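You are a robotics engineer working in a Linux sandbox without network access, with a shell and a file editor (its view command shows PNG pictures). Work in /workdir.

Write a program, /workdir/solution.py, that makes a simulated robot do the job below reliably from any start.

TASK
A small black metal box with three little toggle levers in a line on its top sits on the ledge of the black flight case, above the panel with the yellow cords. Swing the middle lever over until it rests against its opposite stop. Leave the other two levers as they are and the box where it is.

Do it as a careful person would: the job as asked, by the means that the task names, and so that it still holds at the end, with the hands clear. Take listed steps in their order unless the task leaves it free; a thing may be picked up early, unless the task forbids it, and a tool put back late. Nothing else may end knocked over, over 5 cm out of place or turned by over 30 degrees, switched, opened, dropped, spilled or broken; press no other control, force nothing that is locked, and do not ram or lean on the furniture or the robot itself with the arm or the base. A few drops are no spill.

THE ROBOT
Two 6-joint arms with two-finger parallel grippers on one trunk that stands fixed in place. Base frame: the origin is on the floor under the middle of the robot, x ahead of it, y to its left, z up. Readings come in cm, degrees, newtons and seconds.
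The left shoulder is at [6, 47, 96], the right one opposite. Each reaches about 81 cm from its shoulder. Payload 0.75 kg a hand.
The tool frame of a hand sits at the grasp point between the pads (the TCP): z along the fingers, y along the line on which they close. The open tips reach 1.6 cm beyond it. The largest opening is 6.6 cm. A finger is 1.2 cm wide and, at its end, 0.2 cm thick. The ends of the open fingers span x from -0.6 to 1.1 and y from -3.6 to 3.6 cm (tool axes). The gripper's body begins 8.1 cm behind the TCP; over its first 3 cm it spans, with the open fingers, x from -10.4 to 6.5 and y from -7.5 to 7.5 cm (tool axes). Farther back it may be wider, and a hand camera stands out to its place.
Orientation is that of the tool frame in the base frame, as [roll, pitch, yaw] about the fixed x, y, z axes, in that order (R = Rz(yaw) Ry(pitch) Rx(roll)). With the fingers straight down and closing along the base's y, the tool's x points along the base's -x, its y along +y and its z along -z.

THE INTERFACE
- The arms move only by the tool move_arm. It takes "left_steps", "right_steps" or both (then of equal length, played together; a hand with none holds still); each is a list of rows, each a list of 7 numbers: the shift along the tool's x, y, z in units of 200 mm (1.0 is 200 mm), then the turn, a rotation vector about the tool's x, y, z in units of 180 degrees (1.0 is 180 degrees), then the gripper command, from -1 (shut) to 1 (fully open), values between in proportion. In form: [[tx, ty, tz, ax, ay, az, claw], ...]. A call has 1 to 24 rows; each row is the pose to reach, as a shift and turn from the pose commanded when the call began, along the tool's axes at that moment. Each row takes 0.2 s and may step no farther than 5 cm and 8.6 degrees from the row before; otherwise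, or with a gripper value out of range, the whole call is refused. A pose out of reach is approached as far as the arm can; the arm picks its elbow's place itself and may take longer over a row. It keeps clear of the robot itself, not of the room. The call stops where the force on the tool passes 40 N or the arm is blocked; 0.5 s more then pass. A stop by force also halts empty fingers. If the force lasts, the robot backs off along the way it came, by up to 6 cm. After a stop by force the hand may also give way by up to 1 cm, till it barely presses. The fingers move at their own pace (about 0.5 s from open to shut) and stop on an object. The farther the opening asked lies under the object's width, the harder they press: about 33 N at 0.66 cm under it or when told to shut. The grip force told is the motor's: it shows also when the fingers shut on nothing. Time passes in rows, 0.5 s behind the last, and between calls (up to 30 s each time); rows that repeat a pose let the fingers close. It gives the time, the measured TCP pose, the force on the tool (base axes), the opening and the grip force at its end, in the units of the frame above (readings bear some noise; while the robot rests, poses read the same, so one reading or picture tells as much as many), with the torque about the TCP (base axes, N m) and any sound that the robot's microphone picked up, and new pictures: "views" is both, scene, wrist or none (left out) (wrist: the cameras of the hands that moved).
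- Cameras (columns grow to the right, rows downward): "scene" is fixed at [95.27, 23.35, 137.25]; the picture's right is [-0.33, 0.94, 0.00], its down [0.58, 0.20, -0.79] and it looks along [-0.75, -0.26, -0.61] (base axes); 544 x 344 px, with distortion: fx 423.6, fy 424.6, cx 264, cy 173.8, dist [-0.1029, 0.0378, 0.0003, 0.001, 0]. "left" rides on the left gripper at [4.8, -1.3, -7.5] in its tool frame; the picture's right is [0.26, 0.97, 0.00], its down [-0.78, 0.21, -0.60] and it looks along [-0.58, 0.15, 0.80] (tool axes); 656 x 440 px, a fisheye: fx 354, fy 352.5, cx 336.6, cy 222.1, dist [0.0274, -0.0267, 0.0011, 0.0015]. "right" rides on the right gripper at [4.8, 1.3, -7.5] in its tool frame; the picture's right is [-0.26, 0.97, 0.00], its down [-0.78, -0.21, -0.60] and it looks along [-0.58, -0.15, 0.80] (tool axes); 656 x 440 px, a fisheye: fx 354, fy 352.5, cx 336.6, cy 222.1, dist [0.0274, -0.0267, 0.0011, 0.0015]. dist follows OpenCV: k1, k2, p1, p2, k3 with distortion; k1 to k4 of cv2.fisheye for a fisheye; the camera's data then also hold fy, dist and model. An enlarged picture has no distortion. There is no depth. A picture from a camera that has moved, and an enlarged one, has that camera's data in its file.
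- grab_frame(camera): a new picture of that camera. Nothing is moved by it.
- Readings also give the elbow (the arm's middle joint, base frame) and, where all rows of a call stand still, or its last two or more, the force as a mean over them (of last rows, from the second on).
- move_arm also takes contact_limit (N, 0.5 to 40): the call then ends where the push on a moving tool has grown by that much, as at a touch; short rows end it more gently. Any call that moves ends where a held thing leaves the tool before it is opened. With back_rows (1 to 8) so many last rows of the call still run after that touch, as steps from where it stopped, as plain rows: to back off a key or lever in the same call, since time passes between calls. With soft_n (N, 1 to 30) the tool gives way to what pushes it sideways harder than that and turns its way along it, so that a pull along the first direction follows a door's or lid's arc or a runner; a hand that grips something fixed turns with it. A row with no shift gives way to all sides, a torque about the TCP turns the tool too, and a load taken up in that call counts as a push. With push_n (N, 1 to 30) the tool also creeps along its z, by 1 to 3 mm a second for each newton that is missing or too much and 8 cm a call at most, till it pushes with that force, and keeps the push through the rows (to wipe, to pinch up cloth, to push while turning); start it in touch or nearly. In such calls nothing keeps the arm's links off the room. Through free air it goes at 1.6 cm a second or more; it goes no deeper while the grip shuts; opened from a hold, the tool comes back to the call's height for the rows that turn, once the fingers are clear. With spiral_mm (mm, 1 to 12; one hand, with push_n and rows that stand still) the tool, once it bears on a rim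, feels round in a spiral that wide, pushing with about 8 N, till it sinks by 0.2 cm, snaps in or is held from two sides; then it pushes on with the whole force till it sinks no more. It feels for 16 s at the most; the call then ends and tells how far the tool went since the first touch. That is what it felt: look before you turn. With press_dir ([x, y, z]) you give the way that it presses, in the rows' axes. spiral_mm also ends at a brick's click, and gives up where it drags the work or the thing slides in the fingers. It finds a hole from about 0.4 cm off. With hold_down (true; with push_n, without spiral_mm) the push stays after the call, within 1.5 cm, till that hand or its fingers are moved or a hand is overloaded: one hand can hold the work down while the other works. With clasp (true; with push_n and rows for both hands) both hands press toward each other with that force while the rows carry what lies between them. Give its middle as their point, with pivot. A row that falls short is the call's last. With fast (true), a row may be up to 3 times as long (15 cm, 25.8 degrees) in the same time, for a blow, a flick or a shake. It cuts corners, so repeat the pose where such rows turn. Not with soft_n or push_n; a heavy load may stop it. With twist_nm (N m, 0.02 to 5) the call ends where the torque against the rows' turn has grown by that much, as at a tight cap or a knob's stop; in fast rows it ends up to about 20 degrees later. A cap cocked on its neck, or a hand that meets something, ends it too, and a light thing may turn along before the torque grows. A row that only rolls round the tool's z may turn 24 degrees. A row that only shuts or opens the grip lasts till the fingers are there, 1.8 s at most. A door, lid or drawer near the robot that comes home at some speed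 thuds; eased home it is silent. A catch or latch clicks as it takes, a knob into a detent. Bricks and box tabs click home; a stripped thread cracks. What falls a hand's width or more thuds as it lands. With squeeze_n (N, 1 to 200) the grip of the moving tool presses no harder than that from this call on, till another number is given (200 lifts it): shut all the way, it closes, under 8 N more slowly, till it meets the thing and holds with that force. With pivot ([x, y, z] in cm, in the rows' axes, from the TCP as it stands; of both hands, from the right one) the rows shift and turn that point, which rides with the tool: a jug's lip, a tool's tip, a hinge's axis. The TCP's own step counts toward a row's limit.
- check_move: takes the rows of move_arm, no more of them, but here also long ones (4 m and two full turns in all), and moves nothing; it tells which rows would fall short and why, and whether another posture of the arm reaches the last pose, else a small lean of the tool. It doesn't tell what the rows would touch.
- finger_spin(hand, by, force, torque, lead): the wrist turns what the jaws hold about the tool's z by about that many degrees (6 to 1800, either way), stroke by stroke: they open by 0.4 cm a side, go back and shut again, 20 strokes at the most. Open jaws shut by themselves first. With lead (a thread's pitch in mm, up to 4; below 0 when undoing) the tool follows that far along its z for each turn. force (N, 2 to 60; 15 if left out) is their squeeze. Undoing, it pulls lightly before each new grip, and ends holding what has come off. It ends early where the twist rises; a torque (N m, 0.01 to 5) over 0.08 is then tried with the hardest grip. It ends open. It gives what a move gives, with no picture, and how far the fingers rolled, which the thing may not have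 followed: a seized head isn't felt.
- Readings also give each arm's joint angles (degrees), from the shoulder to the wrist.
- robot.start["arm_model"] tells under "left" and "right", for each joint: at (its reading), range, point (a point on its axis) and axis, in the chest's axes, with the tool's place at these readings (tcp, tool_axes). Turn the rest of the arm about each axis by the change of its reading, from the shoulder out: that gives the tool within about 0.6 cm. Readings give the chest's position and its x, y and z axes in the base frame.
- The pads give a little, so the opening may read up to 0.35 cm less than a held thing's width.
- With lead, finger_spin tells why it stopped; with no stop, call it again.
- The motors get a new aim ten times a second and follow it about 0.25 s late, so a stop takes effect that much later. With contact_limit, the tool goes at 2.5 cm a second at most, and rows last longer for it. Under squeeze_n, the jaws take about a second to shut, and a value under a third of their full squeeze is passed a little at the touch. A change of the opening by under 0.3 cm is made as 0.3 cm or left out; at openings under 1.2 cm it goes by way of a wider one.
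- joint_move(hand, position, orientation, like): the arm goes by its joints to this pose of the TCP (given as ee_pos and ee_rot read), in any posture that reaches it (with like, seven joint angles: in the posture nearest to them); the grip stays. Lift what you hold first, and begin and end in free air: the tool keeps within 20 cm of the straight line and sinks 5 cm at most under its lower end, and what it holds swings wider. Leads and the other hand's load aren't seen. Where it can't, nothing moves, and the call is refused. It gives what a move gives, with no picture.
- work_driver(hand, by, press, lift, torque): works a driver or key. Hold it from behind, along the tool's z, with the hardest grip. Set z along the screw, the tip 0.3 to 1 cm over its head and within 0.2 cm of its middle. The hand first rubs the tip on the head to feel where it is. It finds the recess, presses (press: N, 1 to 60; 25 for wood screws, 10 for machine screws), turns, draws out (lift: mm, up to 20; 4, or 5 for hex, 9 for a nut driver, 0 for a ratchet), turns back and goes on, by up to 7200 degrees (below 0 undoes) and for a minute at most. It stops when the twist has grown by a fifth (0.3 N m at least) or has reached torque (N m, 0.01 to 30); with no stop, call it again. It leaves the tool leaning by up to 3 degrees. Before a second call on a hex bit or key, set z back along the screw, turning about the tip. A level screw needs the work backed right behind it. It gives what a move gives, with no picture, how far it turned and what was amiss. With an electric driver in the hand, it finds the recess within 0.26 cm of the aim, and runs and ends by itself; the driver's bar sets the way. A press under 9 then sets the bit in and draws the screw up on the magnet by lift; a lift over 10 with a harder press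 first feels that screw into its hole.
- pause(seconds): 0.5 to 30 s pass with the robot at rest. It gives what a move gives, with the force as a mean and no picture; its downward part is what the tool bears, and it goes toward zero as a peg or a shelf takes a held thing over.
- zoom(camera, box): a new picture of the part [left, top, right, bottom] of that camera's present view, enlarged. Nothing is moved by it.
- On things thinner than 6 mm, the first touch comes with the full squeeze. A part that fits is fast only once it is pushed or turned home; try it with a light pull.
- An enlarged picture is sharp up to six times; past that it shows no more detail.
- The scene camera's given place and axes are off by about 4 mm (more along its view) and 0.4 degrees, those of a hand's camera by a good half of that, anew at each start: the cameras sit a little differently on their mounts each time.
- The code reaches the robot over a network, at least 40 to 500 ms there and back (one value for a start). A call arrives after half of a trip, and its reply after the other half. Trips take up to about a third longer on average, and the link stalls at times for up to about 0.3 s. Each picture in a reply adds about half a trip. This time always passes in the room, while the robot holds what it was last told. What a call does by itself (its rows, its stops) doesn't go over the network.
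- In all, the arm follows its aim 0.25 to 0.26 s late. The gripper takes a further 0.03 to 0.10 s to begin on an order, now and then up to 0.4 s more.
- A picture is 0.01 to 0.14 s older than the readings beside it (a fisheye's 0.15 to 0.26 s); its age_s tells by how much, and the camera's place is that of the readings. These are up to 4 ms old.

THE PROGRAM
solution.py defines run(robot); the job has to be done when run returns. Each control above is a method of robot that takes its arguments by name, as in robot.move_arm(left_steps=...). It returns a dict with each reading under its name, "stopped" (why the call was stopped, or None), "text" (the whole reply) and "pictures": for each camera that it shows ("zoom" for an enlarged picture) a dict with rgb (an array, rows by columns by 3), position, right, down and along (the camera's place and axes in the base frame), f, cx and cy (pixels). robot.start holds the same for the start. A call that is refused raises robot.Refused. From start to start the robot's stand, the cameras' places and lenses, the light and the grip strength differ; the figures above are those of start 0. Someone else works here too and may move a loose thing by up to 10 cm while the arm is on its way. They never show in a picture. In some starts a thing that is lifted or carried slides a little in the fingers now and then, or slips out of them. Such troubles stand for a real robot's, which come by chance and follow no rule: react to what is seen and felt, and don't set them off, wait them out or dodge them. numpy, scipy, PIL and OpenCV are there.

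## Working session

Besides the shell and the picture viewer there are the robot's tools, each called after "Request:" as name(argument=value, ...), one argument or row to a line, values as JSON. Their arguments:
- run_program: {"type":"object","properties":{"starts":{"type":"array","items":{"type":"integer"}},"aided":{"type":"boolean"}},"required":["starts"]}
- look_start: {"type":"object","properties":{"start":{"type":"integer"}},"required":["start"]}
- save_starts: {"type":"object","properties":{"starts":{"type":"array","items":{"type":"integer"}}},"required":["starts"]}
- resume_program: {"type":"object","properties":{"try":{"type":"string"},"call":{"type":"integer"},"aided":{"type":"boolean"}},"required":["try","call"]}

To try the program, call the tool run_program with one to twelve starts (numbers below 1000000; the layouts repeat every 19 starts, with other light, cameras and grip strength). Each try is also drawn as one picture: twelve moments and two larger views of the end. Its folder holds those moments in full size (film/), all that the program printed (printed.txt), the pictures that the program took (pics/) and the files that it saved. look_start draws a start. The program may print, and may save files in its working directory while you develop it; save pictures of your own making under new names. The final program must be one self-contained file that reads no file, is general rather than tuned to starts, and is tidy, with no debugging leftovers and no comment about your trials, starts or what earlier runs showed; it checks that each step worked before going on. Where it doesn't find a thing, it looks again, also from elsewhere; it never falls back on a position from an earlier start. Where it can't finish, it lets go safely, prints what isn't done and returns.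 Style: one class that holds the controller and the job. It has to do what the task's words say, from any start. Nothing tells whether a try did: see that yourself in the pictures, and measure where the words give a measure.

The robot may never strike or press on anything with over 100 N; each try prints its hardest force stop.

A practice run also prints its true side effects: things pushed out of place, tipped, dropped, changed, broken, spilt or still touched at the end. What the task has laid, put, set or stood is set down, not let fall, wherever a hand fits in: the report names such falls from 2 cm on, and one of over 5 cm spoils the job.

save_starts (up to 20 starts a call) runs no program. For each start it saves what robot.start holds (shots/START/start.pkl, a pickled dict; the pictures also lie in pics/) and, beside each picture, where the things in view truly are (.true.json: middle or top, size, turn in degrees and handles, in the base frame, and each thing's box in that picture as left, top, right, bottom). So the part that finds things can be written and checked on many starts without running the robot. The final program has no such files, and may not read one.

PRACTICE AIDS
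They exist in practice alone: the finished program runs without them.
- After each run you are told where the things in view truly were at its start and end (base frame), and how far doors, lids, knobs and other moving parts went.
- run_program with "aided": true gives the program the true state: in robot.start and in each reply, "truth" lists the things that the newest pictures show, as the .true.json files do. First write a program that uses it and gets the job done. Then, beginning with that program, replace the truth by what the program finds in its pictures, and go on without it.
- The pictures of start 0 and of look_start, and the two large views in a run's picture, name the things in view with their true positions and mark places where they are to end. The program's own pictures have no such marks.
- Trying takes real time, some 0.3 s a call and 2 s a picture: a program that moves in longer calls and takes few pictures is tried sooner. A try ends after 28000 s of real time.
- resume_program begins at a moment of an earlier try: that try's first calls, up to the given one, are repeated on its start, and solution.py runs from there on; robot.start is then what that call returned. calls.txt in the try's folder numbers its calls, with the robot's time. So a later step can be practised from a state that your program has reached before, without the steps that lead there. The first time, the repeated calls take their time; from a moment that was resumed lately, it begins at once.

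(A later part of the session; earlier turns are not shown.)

View /workdir/pics/m.png

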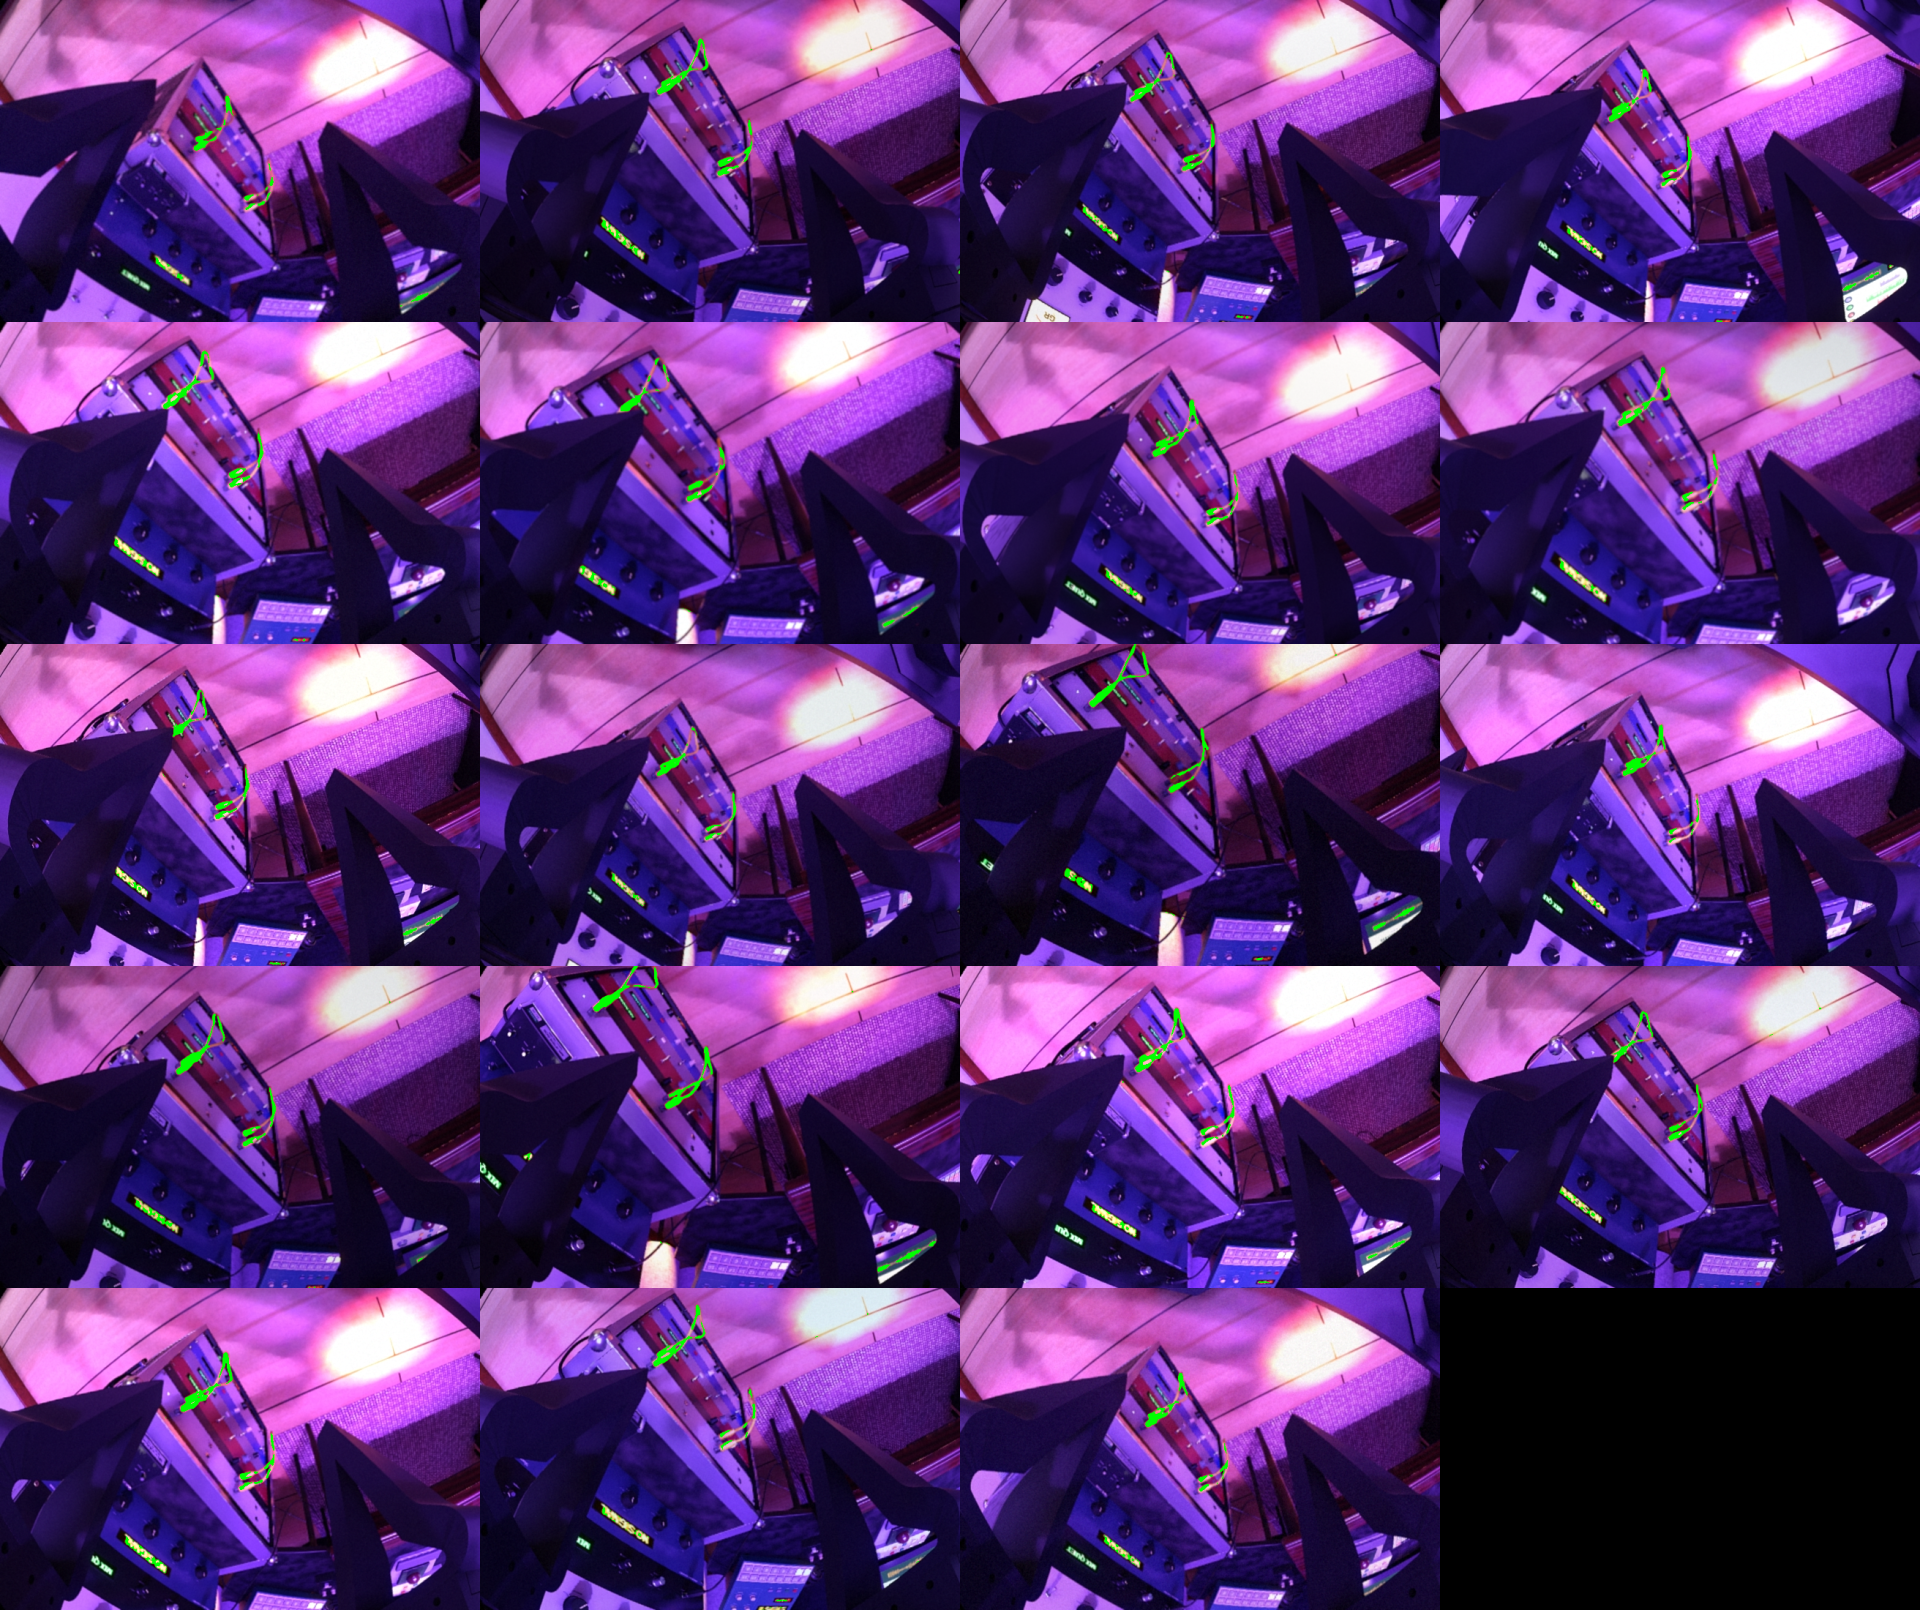

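Request:
run_program(
  starts=[0,1,2,3,4,5,6,7,8,9,10,11],
  aided=true,
)

```text
start 0: the program ran to its end; ended at 8 s after 7 calls; force stops 0; side effects: none; picture: runs/005_start0/film.png
truly, at the start (base frame, cm): splitter box lift b switch middle [58.3, 4.3, 79.9], turned to -0.0 degrees (shut 0.0, open 44.0); valve compressor power switch middle [60.6, -3.3, 102.8], turned to 44.0 degrees (shut 0.0, open 44.0); headphone amp power switch middle [61.0, -3.0, 93.7], turned to 44.0 degrees (shut 0.0, open 44.0); splitter box lift c switch middle [55.6, 1.6, 79.9], turned to -0.0 degrees (shut 0.0, open 44.0); valve compressor bypass switch middle [65.2, 1.3, 101.8], turned to -0.0 degrees (shut 0.0, open 44.0); equaliser power switch middle [61.0, -3.0, 80.5], turned to 44.0 degrees (shut 0.0, open 44.0); splitter cord middle [53.0, -4.3, 68.8]; splitter box middle [59.1, 3.2, 76.8], turned -135.0 degrees; splitter box lift a switch middle [61.0, 7.0, 79.8], turned to -0.0 degrees (shut 0.0, open 44.0); valve compressor make up knob middle [70.8, 6.3, 102.3], turned to -0.0 degrees (shut 0.0, open 270.0); yellow link cord middle [72.8, -31.3, 101.9]; equaliser treble knob middle [68.0, 3.5, 80.8], turned to 135.0 degrees (shut 0.0, open 270.0)
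truly, at the end (base frame, cm): splitter box lift b switch middle [58.3, 4.3, 79.9], turned to -0.0 degrees (shut 0.0, open 44.0); valve compressor power switch middle [60.6, -3.3, 102.8], turned to 44.0 degrees (shut 0.0, open 44.0); headphone amp power switch middle [61.0, -3.0, 93.7], turned to 44.0 degrees (shut 0.0, open 44.0); splitter box lift c switch middle [55.6, 1.6, 79.9], turned to -0.0 degrees (shut 0.0, open 44.0); valve compressor bypass switch middle [65.2, 1.3, 101.8], turned to -0.0 degrees (shut 0.0, open 44.0); equaliser power switch middle [61.0, -3.0, 80.5], turned to 44.0 degrees (shut 0.0, open 44.0); splitter cord middle [53.0, -4.3, 68.8]; splitter box middle [59.1, 3.2, 76.8], turned -135.0 degrees; splitter box lift a switch middle [61.0, 7.0, 79.8], turned to -0.0 degrees (shut 0.0, open 44.0); valve compressor make up knob middle [70.8, 6.3, 102.3], turned to -0.0 degrees (shut 0.0, open 270.0); yellow link cord middle [72.8, -31.3, 101.9]; equaliser treble knob middle [68.0, 3.5, 80.8], turned to 135.0 degrees (shut 0.0, open 270.0)
truly, parts that move: splitter box lift b switch turns from 0 (shut) to 44 (open) degrees: -0 at the start, -0 to -0 on the way, -0 at the end; valve compressor power switch turns from 0 (shut) to 44 (open) degrees: 44 at the start, 44 to 44 on the way, 44 at the end; headphone amp power switch turns from 0 (shut) to 44 (open) degrees: 44 at the start, 44 to 44 on the way, 44 at the end; splitter box lift c switch turns from 0 (shut) to 44 (open) degrees: -0 at the start, -0 to -0 on the way, -0 at the end; valve compressor bypass switch turns from 0 (shut) to 44 (open) degrees: -0 at the start, -0 to -0 on the way, -0 at the end; equaliser power switch turns from 0 (shut) to 44 (open) degrees: 44 at the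 start, 44 to 44 on the way, 44 at the end; splitter box lift a switch turns from 0 (shut) to 44 (open) degrees: -0 at the start, -0 to -0 on the way, -0 at the end; valve compressor make up knob turns from 0 (shut) to 270 (open) degrees: -0 at the start, -0 to -0 on the way, -0 at the end
go [ 26.29  12.34 107.88] err [-0.2   0.11  0.24] [-0.4 -0.2 -0.4] F [-11.0, 14.0, -10.3] None [52.7, 10.8, 0.0, 73.3, 14.7, 100.5, 74.3] 6.6
go [ 26.29  12.34 107.88] err [-0.14  0.14  0.26] [-0.4 -0.3 -0.2] F [-9.0, 11.4, -7.0] None [52.6, 10.9, 0.0, 73.2, 14.7, 100.5, 74.3] 6.6
go [ 26.29  12.34 107.88] err [-0.13  0.15  0.28] [-0.3 -0.2  0.1] F [-8.9, 11.2, -7.7] None [52.6, 10.9, 0.0, 73.1, 14.7, 100.7, 74.7] 4.6
go [ 26.29  12.34 107.88] err [-0.13  0.12  0.29] [-0.3 -0.1  0.1] F [-3.7, 3.8, -1.1] None [52.6, 10.9, 0.0, 73.1, 14.8, 100.6, 74.7] 2.6

start 1: the program ran to its end; ended at 7 s after 7 calls; force stops 0; side effects: none; picture: runs/005_start1/film.png
truly, at the start (base frame, cm): valve compressor power switch middle [53.5, -10.4, 102.8], turned to 44.0 degrees (shut 0.0, open 44.0); headphone amp power switch middle [53.9, -10.1, 93.7], turned to 44.0 degrees (shut 0.0, open 44.0); valve compressor bypass switch middle [58.1, -5.8, 101.8], turned to -0.0 degrees (shut 0.0, open 44.0); valve compressor make up knob middle [63.7, -0.8, 102.3], turned to -0.0 degrees (shut 0.0, open 270.0); splitter box middle [52.0, -3.9, 76.8], turned -135.0 degrees; valve compressor attack knob middle [69.0, 4.5, 102.3], turned to -0.0 degrees (shut 0.0, open 270.0); headphone amp source knob middle [68.3, 3.8, 92.6], turned to -0.0 degrees (shut 0.0, open 120.0); equaliser treble knob middle [60.9, -3.6, 80.8], turned to 135.0 degrees (shut 0.0, open 270.0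); yellow patch cord plug middle [47.1, 2.4, 67.5], turned -135.0 degrees; yellow link cord middle [65.8, -38.4, 101.9]; splitter cord middle [45.9, -11.4, 68.8]; valve compressor ratio knob middle [74.0, 9.5, 102.3], turned to -0.0 degrees (shut 0.0, open 120.0); equaliser high mid knob middle [66.9, 2.4, 80.8], turned to 135.0 degrees (shut 0.0, open 270.0); headphone amp level knob middle [74.0, 9.5, 92.6], turned to -0.0 degrees (shut 0.0, open 270.0); module rack eq level knob middle [72.8, -13.4, 118.8], turned to 135.0 degrees (shut 0.0, open 270.0); yellow patch cord plug middle [47.1, 2.4, 63.8], turned -135.0 degrees
truly, at the end (base frame, cm): valve compressor power switch middle [53.5, -10.4, 102.8], turned to 44.0 degrees (shut 0.0, open 44.0); headphone amp power switch middle [53.9, -10.1, 93.7], turned to 44.0 degrees (shut 0.0, open 44.0); valve compressor bypass switch middle [58.1, -5.8, 101.8], turned to -0.0 degrees (shut 0.0, open 44.0); valve compressor make up knob middle [63.7, -0.8, 102.3], turned to -0.0 degrees (shut 0.0, open 270.0); valve compressor attack knob middle [69.0, 4.5, 102.3], turned to -0.0 degrees (shut 0.0, open 270.0); splitter box middle [52.0, -3.9, 76.8], turned -135.0 degrees; headphone amp source knob middle [68.3, 3.8, 92.6], turned to -0.0 degrees (shut 0.0, open 120.0); equaliser treble knob middle [60.9, -3.6, 80.8], turned to 135.0 degrees (shut 0.0, open 270.0); yellow link cord middle [65.8, -38.4, 101.9]; yellow patch cord plug middle [47.1, 2.4, 67.5], turned -135.0 degrees; splitter cord middle [45.9, -11.4, 68.8]; valve compressor ratio knob middle [74.0, 9.5, 102.3], turned to -0.0 degrees (shut 0.0, open 120.0); equaliser high mid knob middle [66.9, 2.4, 80.8], turned to 135.0 degrees (shut 0.0, open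 270.0); headphone amp level knob middle [74.0, 9.5, 92.6], turned to -0.0 degrees (shut 0.0, open 270.0); module rack eq level knob middle [72.8, -13.4, 118.8], turned to 135.0 degrees (shut 0.0, open 270.0); yellow patch cord plug middle [47.1, 2.4, 63.8], turned -135.0 degrees
truly, parts that move: valve compressor power switch turns from 0 (shut) to 44 (open) degrees: 44 at the start, 44 to 44 on the way, 44 at the end; headphone amp power switch turns from 0 (shut) to 44 (open) degrees: 44 at the start, 44 to 44 on the way, 44 at the end; valve compressor bypass switch turns from 0 (shut) to 44 (open) degrees: -0 at the start, -0 to -0 on the way, -0 at the end; valve compressor make up knob turns from 0 (shut) to 270 (open) degrees: -0 at the start, -0 to -0 on the way, -0 at the end; valve compressor attack knob turns from 0 (shut) to 270 (open) degrees: -0 at the start, -0 to -0 on the way, -0 at the end; headphone amp source knob turns from 0 (shut) to 120 (open) degrees: -0 at the start, -0 to -0 on the way, -0 at the end; equaliser treble knob turns from 0 (shut) to 270 (open) degrees: 135 at the start, 135 to 135 on the way, 135 at the end; valve compressor ratio knob turns from 0 (shut) to 120 (open) degrees: -0 at the start, -0 to -0 on the way, -0 at the end
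go [ 33.13  12.59 103.97] err [-0.11  0.02  0.27] [-0.  -0.5 -0.4] F [-14.9, 14.6, -8.8] None [45.7, 19.8, 0.0, 67.6, 13.7, 99.0, 66.7] 6.59
go [ 33.13  12.59 103.97] err [-0.09  0.01  0.3 ] [-0.1 -0.6 -0.4] F [-13.3, 12.8, -8.2] None [45.7, 19.9, 0.0, 67.5, 13.7, 99.0, 66.7] 6.59
go [ 33.13  12.59 103.97] err [-0.04  0.01  0.32] [-0.4 -0.3 -0.1] F [-2.5, 1.1, 0.7] None [45.5, 19.9, 0.0, 67.5, 14.2, 99.0, 66.7] 4.61
go [ 33.13  12.59 103.97] err [-0.06  0.04  0.31] [-0.3 -0.1 -0.2] F [-12.2, 11.9, -7.4] None [45.5, 20.0, 0.0, 67.4, 14.2, 99.2, 66.7] 2.59

start 2: the program ran to its end; ended at 9 s after 7 calls; force stops 0; side effects: none; picture: runs/005_start2/film.png
truly, at the start (base frame, cm): splitter box lift b switch middle [54.8, 0.8, 79.9], turned to -0.0 degrees (shut 0.0, open 44.0); valve compressor power switch middle [57.1, -6.9, 102.8], turned to 44.0 degrees (shut 0.0, open 44.0); headphone amp power switch middle [57.4, -6.5, 93.7], turned to 44.0 degrees (shut 0.0, open 44.0); valve compressor bypass switch middle [61.7, -2.3, 101.8], turned to -0.0 degrees (shut 0.0, open 44.0); splitter box lift c switch middle [52.1, -1.9, 79.9], turned to -0.0 degrees (shut 0.0, open 44.0); valve compressor make up knob middle [67.2, 2.8, 102.3], turned to -0.0 degrees (shut 0.0, open 270.0); equaliser power switch middle [57.4, -6.5, 80.5], turned to 44.0 degrees (shut 0.0, open 44.0); splitter box lift a switch middle [57.4, 3.4, 79.8], turned to -0.0 degrees (shut 0.0, open 44.0); valve compressor attack knob middle [72.5, 8.1, 102.3], turned to -0.0 degrees (shut 0.0, open 270.0)
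truly, at the end (base frame, cm): splitter box lift b switch middle [54.8, 0.8, 79.9], turned to -0.0 degrees (shut 0.0, open 44.0); valve compressor power switch middle [57.1, -6.9, 102.8], turned to 44.0 degrees (shut 0.0, open 44.0); headphone amp power switch middle [57.4, -6.5, 93.7], turned to 44.0 degrees (shut 0.0, open 44.0); valve compressor bypass switch middle [61.7, -2.3, 101.8], turned to -0.0 degrees (shut 0.0, open 44.0); splitter box lift c switch middle [52.1, -1.9, 79.9], turned to -0.0 degrees (shut 0.0, open 44.0); valve compressor make up knob middle [67.2, 2.8, 102.3], turned to -0.0 degrees (shut 0.0, open 270.0); equaliser power switch middle [57.4, -6.5, 80.5], turned to 44.0 degrees (shut 0.0, open 44.0); splitter box lift a switch middle [57.4, 3.4, 79.8], turned to -0.0 degrees (shut 0.0, open 44.0)
truly, parts that move: splitter box lift b switch turns from 0 (shut) to 44 (open) degrees: -0 at the start, -0 to -0 on the way, -0 at the end; valve compressor power switch turns from 0 (shut) to 44 (open) degrees: 44 at the start, 44 to 44 on the way, 44 at the end; headphone amp power switch turns from 0 (shut) to 44 (open) degrees: 44 at the start, 44 to 44 on the way, 44 at the end; valve compressor bypass switch turns from 0 (shut) to 44 (open) degrees: -0 at the start, -0 to -0 on the way, -0 at the end; splitter box lift c switch turns from 0 (shut) to 44 (open) degrees: -0 at the start, -0 to -0 on the way, -0 at the end; valve compressor make up knob turns from 0 (shut) to 270 (open) degrees: -0 at the start, -0 to -0 on the way, -0 at the end; equaliser power switch turns from 0 (shut) to 44 (open) degrees: 44 at the start, 44 to 44 on the way, 44 at the end; splitter box lift a switch turns from 0 (shut) to 44 (open) degrees: -0 at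 the start, -0 to -0 on the way, -0 at the end
go [ 30.08  18.82 111.37] err [-0.17  0.09  0.16] [-0.3 -0.3 -0.3] F [-12.6, 9.0, -10.1] None [42.4, 7.2, 0.0, 71.7, 14.1, 108.0, 65.6] 6.6
go [ 30.08  18.82 111.37] err [-0.15  0.08  0.19] [-0.3 -0.2 -0.3] F [-11.0, 9.1, -9.3] None [42.4, 7.2, 0.0, 71.6, 14.2, 108.0, 65.6] 6.6
go [ 30.08  18.82 111.37] err [-0.12  0.09  0.21] [-0.3 -0.2 -0. ] F [-9.6, 7.8, -8.0] None [42.3, 7.2, 0.0, 71.5, 14.2, 108.1, 65.9] 4.6
go [ 30.08  18.82 111.37] err [-0.1   0.09  0.23] [-0.3 -0.3 -0. ] F [-6.4, 6.0, -5.0] None [42.3, 7.3, 0.0, 71.5, 14.2, 108.1, 65.9] 2.6

start 3: the program ran to its end; ended at 8 s after 7 calls; force stops 0; side effects: none; picture: runs/005_start3/film.png
truly, at the start (base frame, cm): valve compressor power switch middle [60.6, -3.3, 102.8], turned to 44.0 degrees (shut 0.0, open 44.0); headphone amp power switch middle [61.0, -3.0, 93.7], turned to 44.0 degrees (shut 0.0, open 44.0); valve compressor bypass switch middle [65.2, 1.3, 101.8], turned to -0.0 degrees (shut 0.0, open 44.0); splitter box middle [59.1, 3.2, 76.8], turned -135.0 degrees; valve compressor make up knob middle [70.8, 6.3, 102.3], turned to -0.0 degrees (shut 0.0, open 270.0); splitter cord middle [53.0, -4.3, 68.8]
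truly, at the end (base frame, cm): valve compressor power switch middle [60.6, -3.3, 102.8], turned to 44.0 degrees (shut 0.0, open 44.0); headphone amp power switch middle [61.0, -3.0, 93.7], turned to 44.0 degrees (shut 0.0, open 44.0); valve compressor bypass switch middle [65.2, 1.3, 101.8], turned to -0.0 degrees (shut 0.0, open 44.0); splitter box middle [59.1, 3.2, 76.8], turned -135.0 degrees; splitter cord middle [53.0, -4.3, 68.8]; valve compressor make up knob middle [70.8, 6.3, 102.3], turned to -0.0 degrees (shut 0.0, open 270.0)
truly, parts that move: valve compressor power switch turns from 0 (shut) to 44 (open) degrees: 44 at the start, 44 to 44 on the way, 44 at the end; headphone amp power switch turns from 0 (shut) to 44 (open) degrees: 44 at the start, 44 to 44 on the way, 44 at the end; valve compressor bypass switch turns from 0 (shut) to 44 (open) degrees: -0 at the start, -0 to -0 on the way, -0 at the end; valve compressor make up knob turns from 0 (shut) to 270 (open) degrees: -0 at the start, -0 to -0 on the way, -0 at the end
go [ 30.11  18.61 111.26] err [-0.18  0.18  0.24] [-0.1 -0.4 -0.1] F [-13.9, 10.7, -11.7] None [42.6, 7.3, 0.0, 71.6, 14.0, 107.9, 66.0] 6.59
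go [ 30.11  18.61 111.26] err [-0.16  0.17  0.27] [-0.1 -0.4 -0.1] F [-12.4, 8.8, -10.1] None [42.6, 7.4, 0.0, 71.5, 14.0, 107.9, 66.0] 6.59
go [ 30.11  18.61 111.26] err [-0.17  0.12  0.26] [-0.3 -0.1 -0.1] F [-4.3, 2.4, -1.1] None [42.4, 7.5, 0.0, 71.4, 14.3, 108.0, 65.9] 4.61
go [ 30.11  18.61 111.26] err [-0.14  0.12  0.24] [-0.2  0.  -0.2] F [-12.7, 9.9, -11.7] None [42.4, 7.6, 0.0, 71.3, 14.3, 108.1, 65.9] 2.59

start 4: the program ran to its end; ended at 9 s after 7 calls; force stops 0; side effects: none; picture: runs/005_start4/film.png
truly, at the start (base frame, cm): valve compressor power switch middle [53.5, -10.4, 102.8], turned to 44.0 degrees (shut 0.0, open 44.0); valve compressor bypass switch middle [58.1, -5.8, 101.8], turned to -0.0 degrees (shut 0.0, open 44.0); headphone amp power switch middle [53.9, -10.1, 93.7], turned to 44.0 degrees (shut 0.0, open 44.0); valve compressor make up knob middle [63.7, -0.8, 102.3], turned to -0.0 degrees (shut 0.0, open 270.0); valve compressor attack knob middle [69.0, 4.5, 102.3], turned to -0.0 degrees (shut 0.0, open 270.0); splitter box middle [52.0, -3.9, 76.8], turned -135.0 degrees; headphone amp source knob middle [68.3, 3.8, 92.6], turned to -0.0 degrees (shut 0.0, open 120.0); equaliser power switch middle [53.9, -10.1, 80.5], turned to 44.0 degrees (shut 0.0, open 44.0); yellow patch cord plug middle [47.1, 2.4, 67.5], turned -135.0 degrees; equaliser treble knob middle [60.9, -3.6, 80.8], turned to 135.0 degrees (shut 0.0, open 270.0); valve compressor ratio knob middle [74.0, 9.5, 102.3], turned to -0.0 degrees (shut 0.0, open 120.0); equaliser high mid knob middle [66.9, 2.4, 80.8], turned to 135.0 degrees (shut 0.0, open 270.0); headphone amp level knob middle [74.0, 9.5, 92.6], turned to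 -0.0 degrees (shut 0.0, open 270.0); yellow patch cord plug middle [47.1, 2.4, 63.8], turned -135.0 degrees
truly, at the end (base frame, cm): valve compressor power switch middle [53.5, -10.4, 102.8], turned to 44.0 degrees (shut 0.0, open 44.0); valve compressor bypass switch middle [58.1, -5.8, 101.8], turned to -0.0 degrees (shut 0.0, open 44.0); headphone amp power switch middle [53.9, -10.1, 93.7], turned to 44.0 degrees (shut 0.0, open 44.0); valve compressor make up knob middle [63.7, -0.8, 102.3], turned to -0.0 degrees (shut 0.0, open 270.0); valve compressor attack knob middle [69.0, 4.5, 102.3], turned to -0.0 degrees (shut 0.0, open 270.0); splitter box middle [52.0, -3.9, 76.8], turned -135.0 degrees; headphone amp source knob middle [68.3, 3.8, 92.6], turned to -0.0 degrees (shut 0.0, open 120.0); equaliser power switch middle [53.9, -10.1, 80.5], turned to 44.0 degrees (shut 0.0, open 44.0); yellow patch cord plug middle [47.1, 2.4, 67.5], turned -135.0 degrees; equaliser treble knob middle [60.9, -3.6, 80.8], turned to 135.0 degrees (shut 0.0, open 270.0); valve compressor ratio knob middle [74.0, 9.5, 102.3], turned to -0.0 degrees (shut 0.0, open 120.0); equaliser high mid knob middle [66.9, 2.4, 80.8], turned to 135.0 degrees (shut 0.0, open 270.0); headphone amp level knob middle [74.0, 9.5, 92.6], turned to -0.0 degrees (shut 0.0, open 270.0); yellow patch cord plug middle [47.1, 2.4, 63.8], turned -135.0 degrees
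truly, parts that move: valve compressor power switch turns from 0 (shut) to 44 (open) degrees: 44 at the start, 44 to 44 on the way, 44 at the end; valve compressor bypass switch turns from 0 (shut) to 44 (open) degrees: -0 at the start, -0 to -0 on the way, -0 at the end; headphone amp power switch turns from 0 (shut) to 44 (open) degrees: 44 at the start, 44 to 44 on the way, 44 at the end; valve compressor make up knob turns from 0 (shut) to 270 (open) degrees: -0 at the start, -0 to -0 on the way, -0 at the end; valve compressor attack knob turns from 0 (shut) to 270 (open) degrees: -0 at the start, -0 to -0 on the way, -0 at the end; headphone amp source knob turns from 0 (shut) to 120 (open) degrees: -0 at the start, -0 to -0 on the way, -0 at the end; equaliser power switch turns from 0 (shut) to 44 (open) degrees: 44 at the start, 44 to 44 on the way, 44 at the end; equaliser treble knob turns from 0 (shut) to 270 (open) degrees: 135 at the start, 135 to 135 on the way, 135 at the end
go [ 32.53  14.13 104.19] err [-0.18  0.03  0.29] [-0.3 -0.5 -0.1] F [-10.7, 9.3, -5.5] None [44.9, 16.2, 0.0, 72.5, 13.7, 97.7, 65.8] 6.61
go [ 32.53  14.13 104.19] err [-0.16  0.02  0.31] [-0.4 -0.6 -0.1] F [-8.8, 8.0, -4.1] None [44.9, 16.3, 0.0, 72.5, 13.7, 97.7, 65.8] 6.61
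go [ 32.53  14.13 104.19] err [-0.13  0.02  0.32] [-0.3 -0.3 -0.2] F [-14.4, 12.5, -8.0] None [44.8, 16.5, 0.0, 72.2, 13.8, 98.0, 65.8] 4.6
go [ 32.53  14.13 104.19] err [-0.11  0.01  0.34] [-0.4 -0.3 -0.1] F [-8.6, 8.1, -4.0] None [44.8, 16.5, 0.0, 72.1, 13.9, 98.0, 65.8] 2.58

start 5: the program ran to its end; ended at 7 s after 7 calls; force stops 0; side effects: none; picture: runs/005_start5/film.png
truly, at the start (base frame, cm): splitter box lift b switch middle [54.8, 0.8, 79.9], turned to -0.0 degrees (shut 0.0, open 44.0); valve compressor power switch middle [57.1, -6.9, 102.8], turned to 44.0 degrees (shut 0.0, open 44.0); headphone amp power switch middle [57.4, -6.5, 93.7], turned to 44.0 degrees (shut 0.0, open 44.0); valve compressor bypass switch middle [61.7, -2.3, 101.8], turned to -0.0 degrees (shut 0.0, open 44.0); splitter box lift c switch middle [52.1, -1.9, 79.9], turned to -0.0 degrees (shut 0.0, open 44.0); equaliser power switch middle [57.4, -6.5, 80.5], turned to 44.0 degrees (shut 0.0, open 44.0); splitter box middle [55.5, -0.3, 76.8], turned -135.0 degrees; valve compressor make up knob middle [67.2, 2.8, 102.3], turned to -0.0 degrees (shut 0.0, open 270.0); splitter cord middle [49.4, -7.8, 68.8]; equaliser treble knob middle [64.4, -0.1, 80.8], turned to 135.0 degrees (shut 0.0, open 270.0); valve compressor attack knob middle [72.5, 8.1, 102.3], turned to -0.0 degrees (shut 0.0, open 270.0); headphone amp source knob middle [71.8, 7.4, 92.6], turned to -0.0 degrees (shut 0.0, open 120.0); yellow patch cord plug middle [50.6, 6.0, 67.5], turned -135.0 degrees; valve compressor ratio knob middle [77.5, 13.0, 102.3], turned to -0.0 degrees (shut 0.0, open 120.0); equaliser high mid knob middle [70.4, 5.9, 80.8], turned to 135.0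 degrees (shut 0.0, open 270.0); headphone amp level knob middle [77.5, 13.0, 92.6], turned to -0.0 degrees (shut 0.0, open 270.0)
truly, at the end (base frame, cm): splitter box lift b switch middle [54.8, 0.8, 79.9], turned to -0.0 degrees (shut 0.0, open 44.0); valve compressor power switch middle [57.1, -6.9, 102.8], turned to 44.0 degrees (shut 0.0, open 44.0); headphone amp power switch middle [57.4, -6.5, 93.7], turned to 44.0 degrees (shut 0.0, open 44.0); valve compressor bypass switch middle [61.7, -2.3, 101.8], turned to -0.0 degrees (shut 0.0, open 44.0); splitter box lift c switch middle [52.1, -1.9, 79.9], turned to -0.0 degrees (shut 0.0, open 44.0); equaliser power switch middle [57.4, -6.5, 80.5], turned to 44.0 degrees (shut 0.0, open 44.0); splitter box middle [55.5, -0.3, 76.8], turned -135.0 degrees; valve compressor make up knob middle [67.2, 2.8, 102.3], turned to -0.0 degrees (shut 0.0, open 270.0); splitter cord middle [49.4, -7.8, 68.8]; equaliser treble knob middle [64.4, -0.1, 80.8], turned to 135.0 degrees (shut 0.0, open 270.0); valve compressor attack knob middle [72.5, 8.1, 102.3], turned to -0.0 degrees (shut 0.0, open 270.0); headphone amp source knob middle [71.8, 7.4, 92.6], turned to -0.0 degrees (shut 0.0, open 120.0); yellow patch cord plug middle [50.6, 6.0, 67.5], turned -135.0 degrees; valve compressor ratio knob middle [77.5, 13.0, 102.3], turned to -0.0 degrees (shut 0.0, open 120.0); headphone amp level knob middle [77.5, 13.0, 92.6], turned to -0.0 degrees (shut 0.0, open 270.0); equaliser high mid knob middle [70.4, 5.9, 80.8], turned to 135.0 degrees (shut 0.0, open 270.0)
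truly, parts that move: splitter box lift b switch turns from 0 (shut) to 44 (open) degrees: -0 at the start, -0 to -0 on the way, -0 at the end; valve compressor power switch turns from 0 (shut) to 44 (open) degrees: 44 at the start, 44 to 44 on the way, 44 at the end; headphone amp power switch turns from 0 (shut) to 44 (open) degrees: 44 at the start, 44 to 44 on the way, 44 at the end; valve compressor bypass switch turns from 0 (shut) to 44 (open) degrees: -0 at the start, -0 to -0 on the way, -0 at the end; splitter box lift c switch turns from 0 (shut) to 44 (open) degrees: -0 at the start, -0 to -0 on the way, -0 at the end; equaliser power switch turns from 0 (shut) to 44 (open) degrees: 44 at the start, 44 to 44 on the way, 44 at the end; valve compressor make up knob turns from 0 (shut) to 270 (open) degrees: -0 at the start, -0 to -0 on the way, -0 at the end; equaliser treble knob turns from 0 (shut) to 270 (open) degrees: 135 at the start, 135 to 135 on the way, 135 at the end
go [ 36.33  20.75 101.86] err [-0.16 -0.01  0.24] [ 0.1 -0.3 -0.5] F [-15.9, 10.3, -8.1] None [35.0, 13.9, 0.0, 80.5, 12.1, 94.7, 54.6] 6.6
go [ 36.33  20.75 101.86] err [-0.13 -0.02  0.27] [ 0.  -0.4 -0.5] F [-14.5, 8.7, -5.8] None [35.0, 13.9, 0.0, 80.4, 12.1, 94.7, 54.6] 6.6
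go [ 36.33  20.75 101.86] err [-0.11 -0.07  0.32] [-0.3 -0.1 -0.3] F [-3.9, 1.7, 0.1] None [34.9, 14.0, 0.0, 80.3, 12.6, 94.7, 54.6] 4.6
go [ 36.33  20.75 101.86] err [-0.07 -0.08  0.3 ] [-0.3 -0.2 -0.2] F [-6.7, 3.2, -2.5] None [34.9, 14.0, 0.0, 80.3, 12.6, 94.6, 54.6] 2.6

start 6: the program ran to its end; ended at 9 s after 7 calls; force stops 0; side effects: none; picture: runs/005_start6/film.png
truly, at the start (base frame, cm): splitter box lift b switch middle [58.3, 4.3, 79.9], turned to -0.0 degrees (shut 0.0, open 44.0); valve compressor power switch middle [60.6, -3.3, 102.8], turned to 44.0 degrees (shut 0.0, open 44.0); headphone amp power switch middle [61.0, -3.0, 93.7], turned to 44.0 degrees (shut 0.0, open 44.0); valve compressor bypass switch middle [65.2, 1.3, 101.8], turned to -0.0 degrees (shut 0.0, open 44.0); splitter box lift c switch middle [55.6, 1.6, 79.9], turned to -0.0 degrees (shut 0.0, open 44.0); splitter box lift a switch middle [61.0, 7.0, 79.8], turned to -0.0 degrees (shut 0.0, open 44.0); valve compressor make up knob middle [70.8, 6.3, 102.3], turned to -0.0 degrees (shut 0.0, open 270.0); splitter box middle [59.1, 3.2, 76.8], turned -135.0 degrees; equaliser power switch middle [61.0, -3.0, 80.5], turned to 44.0 degrees (shut 0.0, open 44.0); yellow patch cord plug middle [54.1, 9.5, 67.5], turned -135.0 degrees; valve compressor attack knob middle [76.1, 11.6, 102.3], turned to -0.0 degrees (shut 0.0, open 270.0)
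truly, at the end (base frame, cm): splitter box lift b switch middle [58.3, 4.3, 79.9], turned to -0.0 degrees (shut 0.0, open 44.0); valve compressor power switch middle [60.6, -3.3, 102.8], turned to 44.0 degrees (shut 0.0, open 44.0); headphone amp power switch middle [61.0, -3.0, 93.7], turned to 44.0 degrees (shut 0.0, open 44.0); valve compressor bypass switch middle [65.2, 1.3, 101.8], turned to -0.0 degrees (shut 0.0, open 44.0); splitter box lift c switch middle [55.6, 1.6, 79.9], turned to -0.0 degrees (shut 0.0, open 44.0); splitter box lift a switch middle [61.0, 7.0, 79.8], turned to -0.0 degrees (shut 0.0, open 44.0); valve compressor make up knob middle [70.8, 6.3, 102.3], turned to -0.0 degrees (shut 0.0, open 270.0); splitter box middle [59.1, 3.2, 76.8], turned -135.0 degrees; equaliser power switch middle [61.0, -3.0, 80.5], turned to 44.0 degrees (shut 0.0, open 44.0); yellow patch cord plug middle [54.1, 9.5, 67.5], turned -135.0 degrees; valve compressor attack knob middle [76.1, 11.6, 102.3], turned to -0.0 degrees (shut 0.0, open 270.0)
truly, parts that move: splitter box lift b switch turns from 0 (shut) to 44 (open) degrees: -0 at the start, -0 to -0 on the way, -0 at the end; valve compressor power switch turns from 0 (shut) to 44 (open) degrees: 44 at the start, 44 to 44 on the way, 44 at the end; headphone amp power switch turns from 0 (shut) to 44 (open) degrees: 44 at the start, 44 to 44 on the way, 44 at the end; valve compressor bypass switch turns from 0 (shut) to 44 (open) degrees: -0 at the start, -0 to -0 on the way, -0 at the end; splitter box lift c switch turns from 0 (shut) to 44 (open) degrees: -0 at the start, -0 to -0 on the way, -0 at the end; splitter box lift a switch turns from 0 (shut) to 44 (open) degrees: -0 at the start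, -0 to -0 on the way, -0 at the end; valve compressor make up knob turns from 0 (shut) to 270 (open) degrees: -0 at the start, -0 to -0 on the way, -0 at the end; equaliser power switch turns from 0 (shut) to 44 (open) degrees: 44 at the start, 44 to 44 on the way, 44 at the end
go [ 31.77  15.72 105.  ] err [-0.18  0.12  0.27] [-0.2 -0.2 -0.3] F [-13.9, 11.9, -8.2] None [44.0, 12.9, 0.0, 75.9, 13.7, 98.2, 64.8] 6.6
go [ 31.77  15.72 105.  ] err [-0.15  0.1   0.3 ] [-0.3 -0.2 -0.3] F [-12.6, 10.3, -6.0] None [43.9, 13.0, 0.0, 75.8, 13.7, 98.3, 64.8] 6.6
go [ 31.77  15.72 105.  ] err [-0.12  0.07  0.34] [-0.3 -0.2 -0.2] F [-5.8, 4.7, -1.8] None [43.9, 13.0, 0.0, 75.7, 13.8, 98.2, 64.9] 4.6
go [ 31.77  15.72 105.  ] err [-0.11  0.06  0.33] [-0.3 -0.1 -0.1] F [-1.2, 1.4, 1.0] None [43.9, 13.0, 0.0, 75.7, 13.8, 98.2, 64.9] 2.6

start 7: the program ran to its end; ended at 8 s after 7 calls; force stops 0; side effects: none; picture: runs/005_start7/film.png
truly, at the start (base frame, cm): splitter box lift b switch middle [51.2, -2.8, 79.9], turned to -0.0 degrees (shut 0.0, open 44.0); valve compressor power switch middle [53.5, -10.4, 102.8], turned to 44.0 degrees (shut 0.0, open 44.0); headphone amp power switch middle [53.9, -10.1, 93.7], turned to 44.0 degrees (shut 0.0, open 44.0); valve compressor bypass switch middle [58.1, -5.8, 101.8], turned to -0.0 degrees (shut 0.0, open 44.0); splitter box lift c switch middle [48.5, -5.5, 79.9], turned to -0.0 degrees (shut 0.0, open 44.0); equaliser power switch middle [53.9, -10.1, 80.5], turned to 44.0 degrees (shut 0.0, open 44.0); splitter box lift a switch middle [53.9, -0.1, 79.8], turned to -0.0 degrees (shut 0.0, open 44.0); valve compressor make up knob middle [63.7, -0.8, 102.3], turned to -0.0 degrees (shut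 0.0, open 270.0); yellow link cord middle [65.8, -38.4, 101.9]; splitter box middle [52.0, -3.9, 76.8], turned -135.0 degrees; splitter cord middle [45.9, -11.4, 68.8]; valve compressor attack knob middle [69.0, 4.5, 102.3], turned to -0.0 degrees (shut 0.0, open 270.0); equaliser treble knob middle [60.9, -3.6, 80.8], turned to 135.0 degrees (shut 0.0, open 270.0); headphone amp source knob middle [68.3, 3.8, 92.6], turned to -0.0 degrees (shut 0.0, open 120.0); yellow patch cord plug middle [47.1, 2.4, 67.5], turned -135.0 degrees; equaliser high mid knob middle [66.9, 2.4, 80.8], turned to 135.0 degrees (shut 0.0, open 270.0)
truly, at the end (base frame, cm): splitter box lift b switch middle [51.2, -2.8, 79.9], turned to -0.0 degrees (shut 0.0, open 44.0); valve compressor power switch middle [53.5, -10.4, 102.8], turned to 44.0 degrees (shut 0.0, open 44.0); headphone amp power switch middle [53.9, -10.1, 93.7], turned to 44.0 degrees (shut 0.0, open 44.0); valve compressor bypass switch middle [58.1, -5.8, 101.8], turned to -0.0 degrees (shut 0.0, open 44.0); splitter box lift c switch middle [48.5, -5.5, 79.9], turned to -0.0 degrees (shut 0.0, open 44.0); equaliser power switch middle [53.9, -10.1, 80.5], turned to 44.0 degrees (shut 0.0, open 44.0); splitter box lift a switch middle [53.9, -0.1, 79.8], turned to -0.0 degrees (shut 0.0, open 44.0); valve compressor make up knob middle [63.7, -0.8, 102.3], turned to -0.0 degrees (shut 0.0, open 270.0); yellow link cord middle [65.8, -38.4, 101.9]; splitter box middle [52.0, -3.9, 76.8], turned -135.0 degrees; splitter cord middle [45.9, -11.4, 68.8]; valve compressor attack knob middle [69.0, 4.5, 102.3], turned to -0.0 degrees (shut 0.0, open 270.0); equaliser treble knob middle [60.9, -3.6, 80.8], turned to 135.0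 degrees (shut 0.0, open 270.0); headphone amp source knob middle [68.3, 3.8, 92.6], turned to -0.0 degrees (shut 0.0, open 120.0); yellow patch cord plug middle [47.1, 2.4, 67.5], turned -135.0 degrees; valve compressor ratio knob middle [74.0, 9.5, 102.3], turned to -0.0 degrees (shut 0.0, open 120.0)
truly, parts that move: splitter box lift b switch turns from 0 (shut) to 44 (open) degrees: -0 at the start, -0 to -0 on the way, -0 at the end; valve compressor power switch turns from 0 (shut) to 44 (open) degrees: 44 at the start, 44 to 44 on the way, 44 at the end; headphone amp power switch turns from 0 (shut) to 44 (open) degrees: 44 at the start, 44 to 44 on the way, 44 at the end; valve compressor bypass switch turns from 0 (shut) to 44 (open) degrees: -0 at the start, -0 to -0 on the way, -0 at the end; splitter box lift c switch turns from 0 (shut) to 44 (open) degrees: -0 at the start, -0 to -0 on the way, -0 at the end; equaliser power switch turns from 0 (shut) to 44 (open) degrees: 44 at the start, 44 to 44 on the way, 44 at the end; splitter box lift a switch turns from 0 (shut) to 44 (open) degrees: -0 at the start, -0 to -0 on the way, -0 at the end; valve compressor make up knob turns from 0 (shut) to 270 (open) degrees: -0 at the start, -0 to -0 on the way, -0 at the end
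go [ 33.58  11.22 101.68] err [-0.18  0.08  0.3 ] [-0.3 -0.4 -0.7] F [-15.2, 14.5, -7.7] None [46.4, 22.5, 0.0, 67.8, 14.0, 96.2, 66.4] 6.6
go [ 33.58  11.22 101.68] err [-0.15  0.07  0.33] [-0.3 -0.4 -0.7] F [-12.9, 13.2, -6.1] None [46.4, 22.6, 0.0, 67.7, 14.0, 96.2, 66.4] 6.6
go [ 33.58  11.22 101.68] err [-0.13  0.05  0.34] [-0.3 -0.4 -0.3] F [-5.9, 5.1, -0.5] None [46.4, 22.6, 0.0, 67.6, 14.0, 96.2, 66.7] 4.6
go [ 33.58  11.22 101.68] err [-0.11  0.02  0.35] [-0.2 -0.4 -0.2] F [-5.6, 6.0, -1.4] None [46.4, 22.6, 0.0, 67.6, 14.0, 96.2, 66.9] 2.6

start 8: the program ran to its end; ended at 7 s after 7 calls; force stops 0; side effects: none; picture: runs/005_start8/film.png
truly, at the start (base frame, cm): valve compressor power switch middle [57.1, -6.9, 102.8], turned to 44.0 degrees (shut 0.0, open 44.0); headphone amp power switch middle [57.4, -6.5, 93.7], turned to 44.0 degrees (shut 0.0, open 44.0); valve compressor bypass switch middle [61.7, -2.3, 101.8], turned to -0.0 degrees (shut 0.0, open 44.0); valve compressor make up knob middle [67.2, 2.8, 102.3], turned to -0.0 degrees (shut 0.0, open 270.0); equaliser power switch middle [57.4, -6.5, 80.5], turned to 44.0 degrees (shut 0.0, open 44.0); splitter box middle [55.5, -0.3, 76.8], turned -135.0 degrees; valve compressor attack knob middle [72.5, 8.1, 102.3], turned to -0.0 degrees (shut 0.0, open 270.0); headphone amp source knob middle [71.8, 7.4, 92.6], turned to -0.0 degrees (shut 0.0, open 120.0); yellow patch cord plug middle [50.6, 6.0, 67.5], turned -135.0 degrees; splitter cord middle [49.4, -7.8, 68.8]
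truly, at the end (base frame, cm): valve compressor power switch middle [57.1, -6.9, 102.8], turned to 44.0 degrees (shut 0.0, open 44.0); headphone amp power switch middle [57.4, -6.5, 93.7], turned to 44.0 degrees (shut 0.0, open 44.0); valve compressor bypass switch middle [61.7, -2.3, 101.8], turned to -0.0 degrees (shut 0.0, open 44.0); valve compressor make up knob middle [67.2, 2.8, 102.3], turned to -0.0 degrees (shut 0.0, open 270.0); equaliser power switch middle [57.4, -6.5, 80.5], turned to 44.0 degrees (shut 0.0, open 44.0); splitter box middle [55.5, -0.3, 76.8], turned -135.0 degrees; valve compressor attack knob middle [72.5, 8.1, 102.3], turned to -0.0 degrees (shut 0.0, open 270.0); headphone amp source knob middle [71.8, 7.4, 92.6], turned to -0.0 degrees (shut 0.0, open 120.0); splitter cord middle [49.4, -7.8, 68.8]; yellow patch cord plug middle [50.6, 6.0, 67.5], turned -135.0 degrees
truly, parts that move: valve compressor power switch turns from 0 (shut) to 44 (open) degrees: 44 at the start, 44 to 44 on the way, 44 at the end; headphone amp power switch turns from 0 (shut) to 44 (open) degrees: 44 at the start, 44 to 44 on the way, 44 at the end; valve compressor bypass switch turns from 0 (shut) to 44 (open) degrees: -0 at the start, -0 to -0 on the way, -0 at the end; valve compressor make up knob turns from 0 (shut) to 270 (open) degrees: -0 at the start, -0 to -0 on the way, -0 at the end; equaliser power switch turns from 0 (shut) to 44 (open) degrees: 44 at the start, 44 to 44 on the way, 44 at the end; valve compressor attack knob turns from 0 (shut) to 270 (open) degrees: -0 at the start, -0 to -0 on the way, -0 at the end; headphone amp source knob turns from 0 (shut) to 120 (open) degrees: -0 at the start, -0 to -0 on the way, -0 at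 the end
go [ 31.13  16.95 106.62] err [-0.15  0.11  0.23] [-0.4 -0.4 -0.3] F [-14.3, 12.9, -9.8] None [43.3, 10.1, 0.0, 76.8, 13.6, 99.8, 64.5] 6.59
go [ 31.13  16.95 106.62] err [-0.12  0.09  0.26] [-0.5 -0.4 -0.3] F [-12.2, 10.9, -8.1] None [43.3, 10.1, 0.0, 76.7, 13.6, 99.8, 64.5] 6.59
go [ 31.13  16.95 106.62] err [-0.12  0.11  0.29] [-0.4 -0.4  0.2] F [-9.4, 9.7, -6.9] None [43.3, 10.1, 0.0, 76.6, 13.6, 99.9, 64.9] 4.61
go [ 31.13  16.95 106.62] err [-0.14  0.13  0.33] [-0.3 -0.2  0.1] F [-11.6, 12.3, -8.9] None [43.3, 10.2, 0.0, 76.5, 13.6, 100.1, 64.9] 2.59

start 9: the program ran to its end; ended at 8 s after 7 calls; force stops 0; side effects: none; picture: runs/005_start9/film.png
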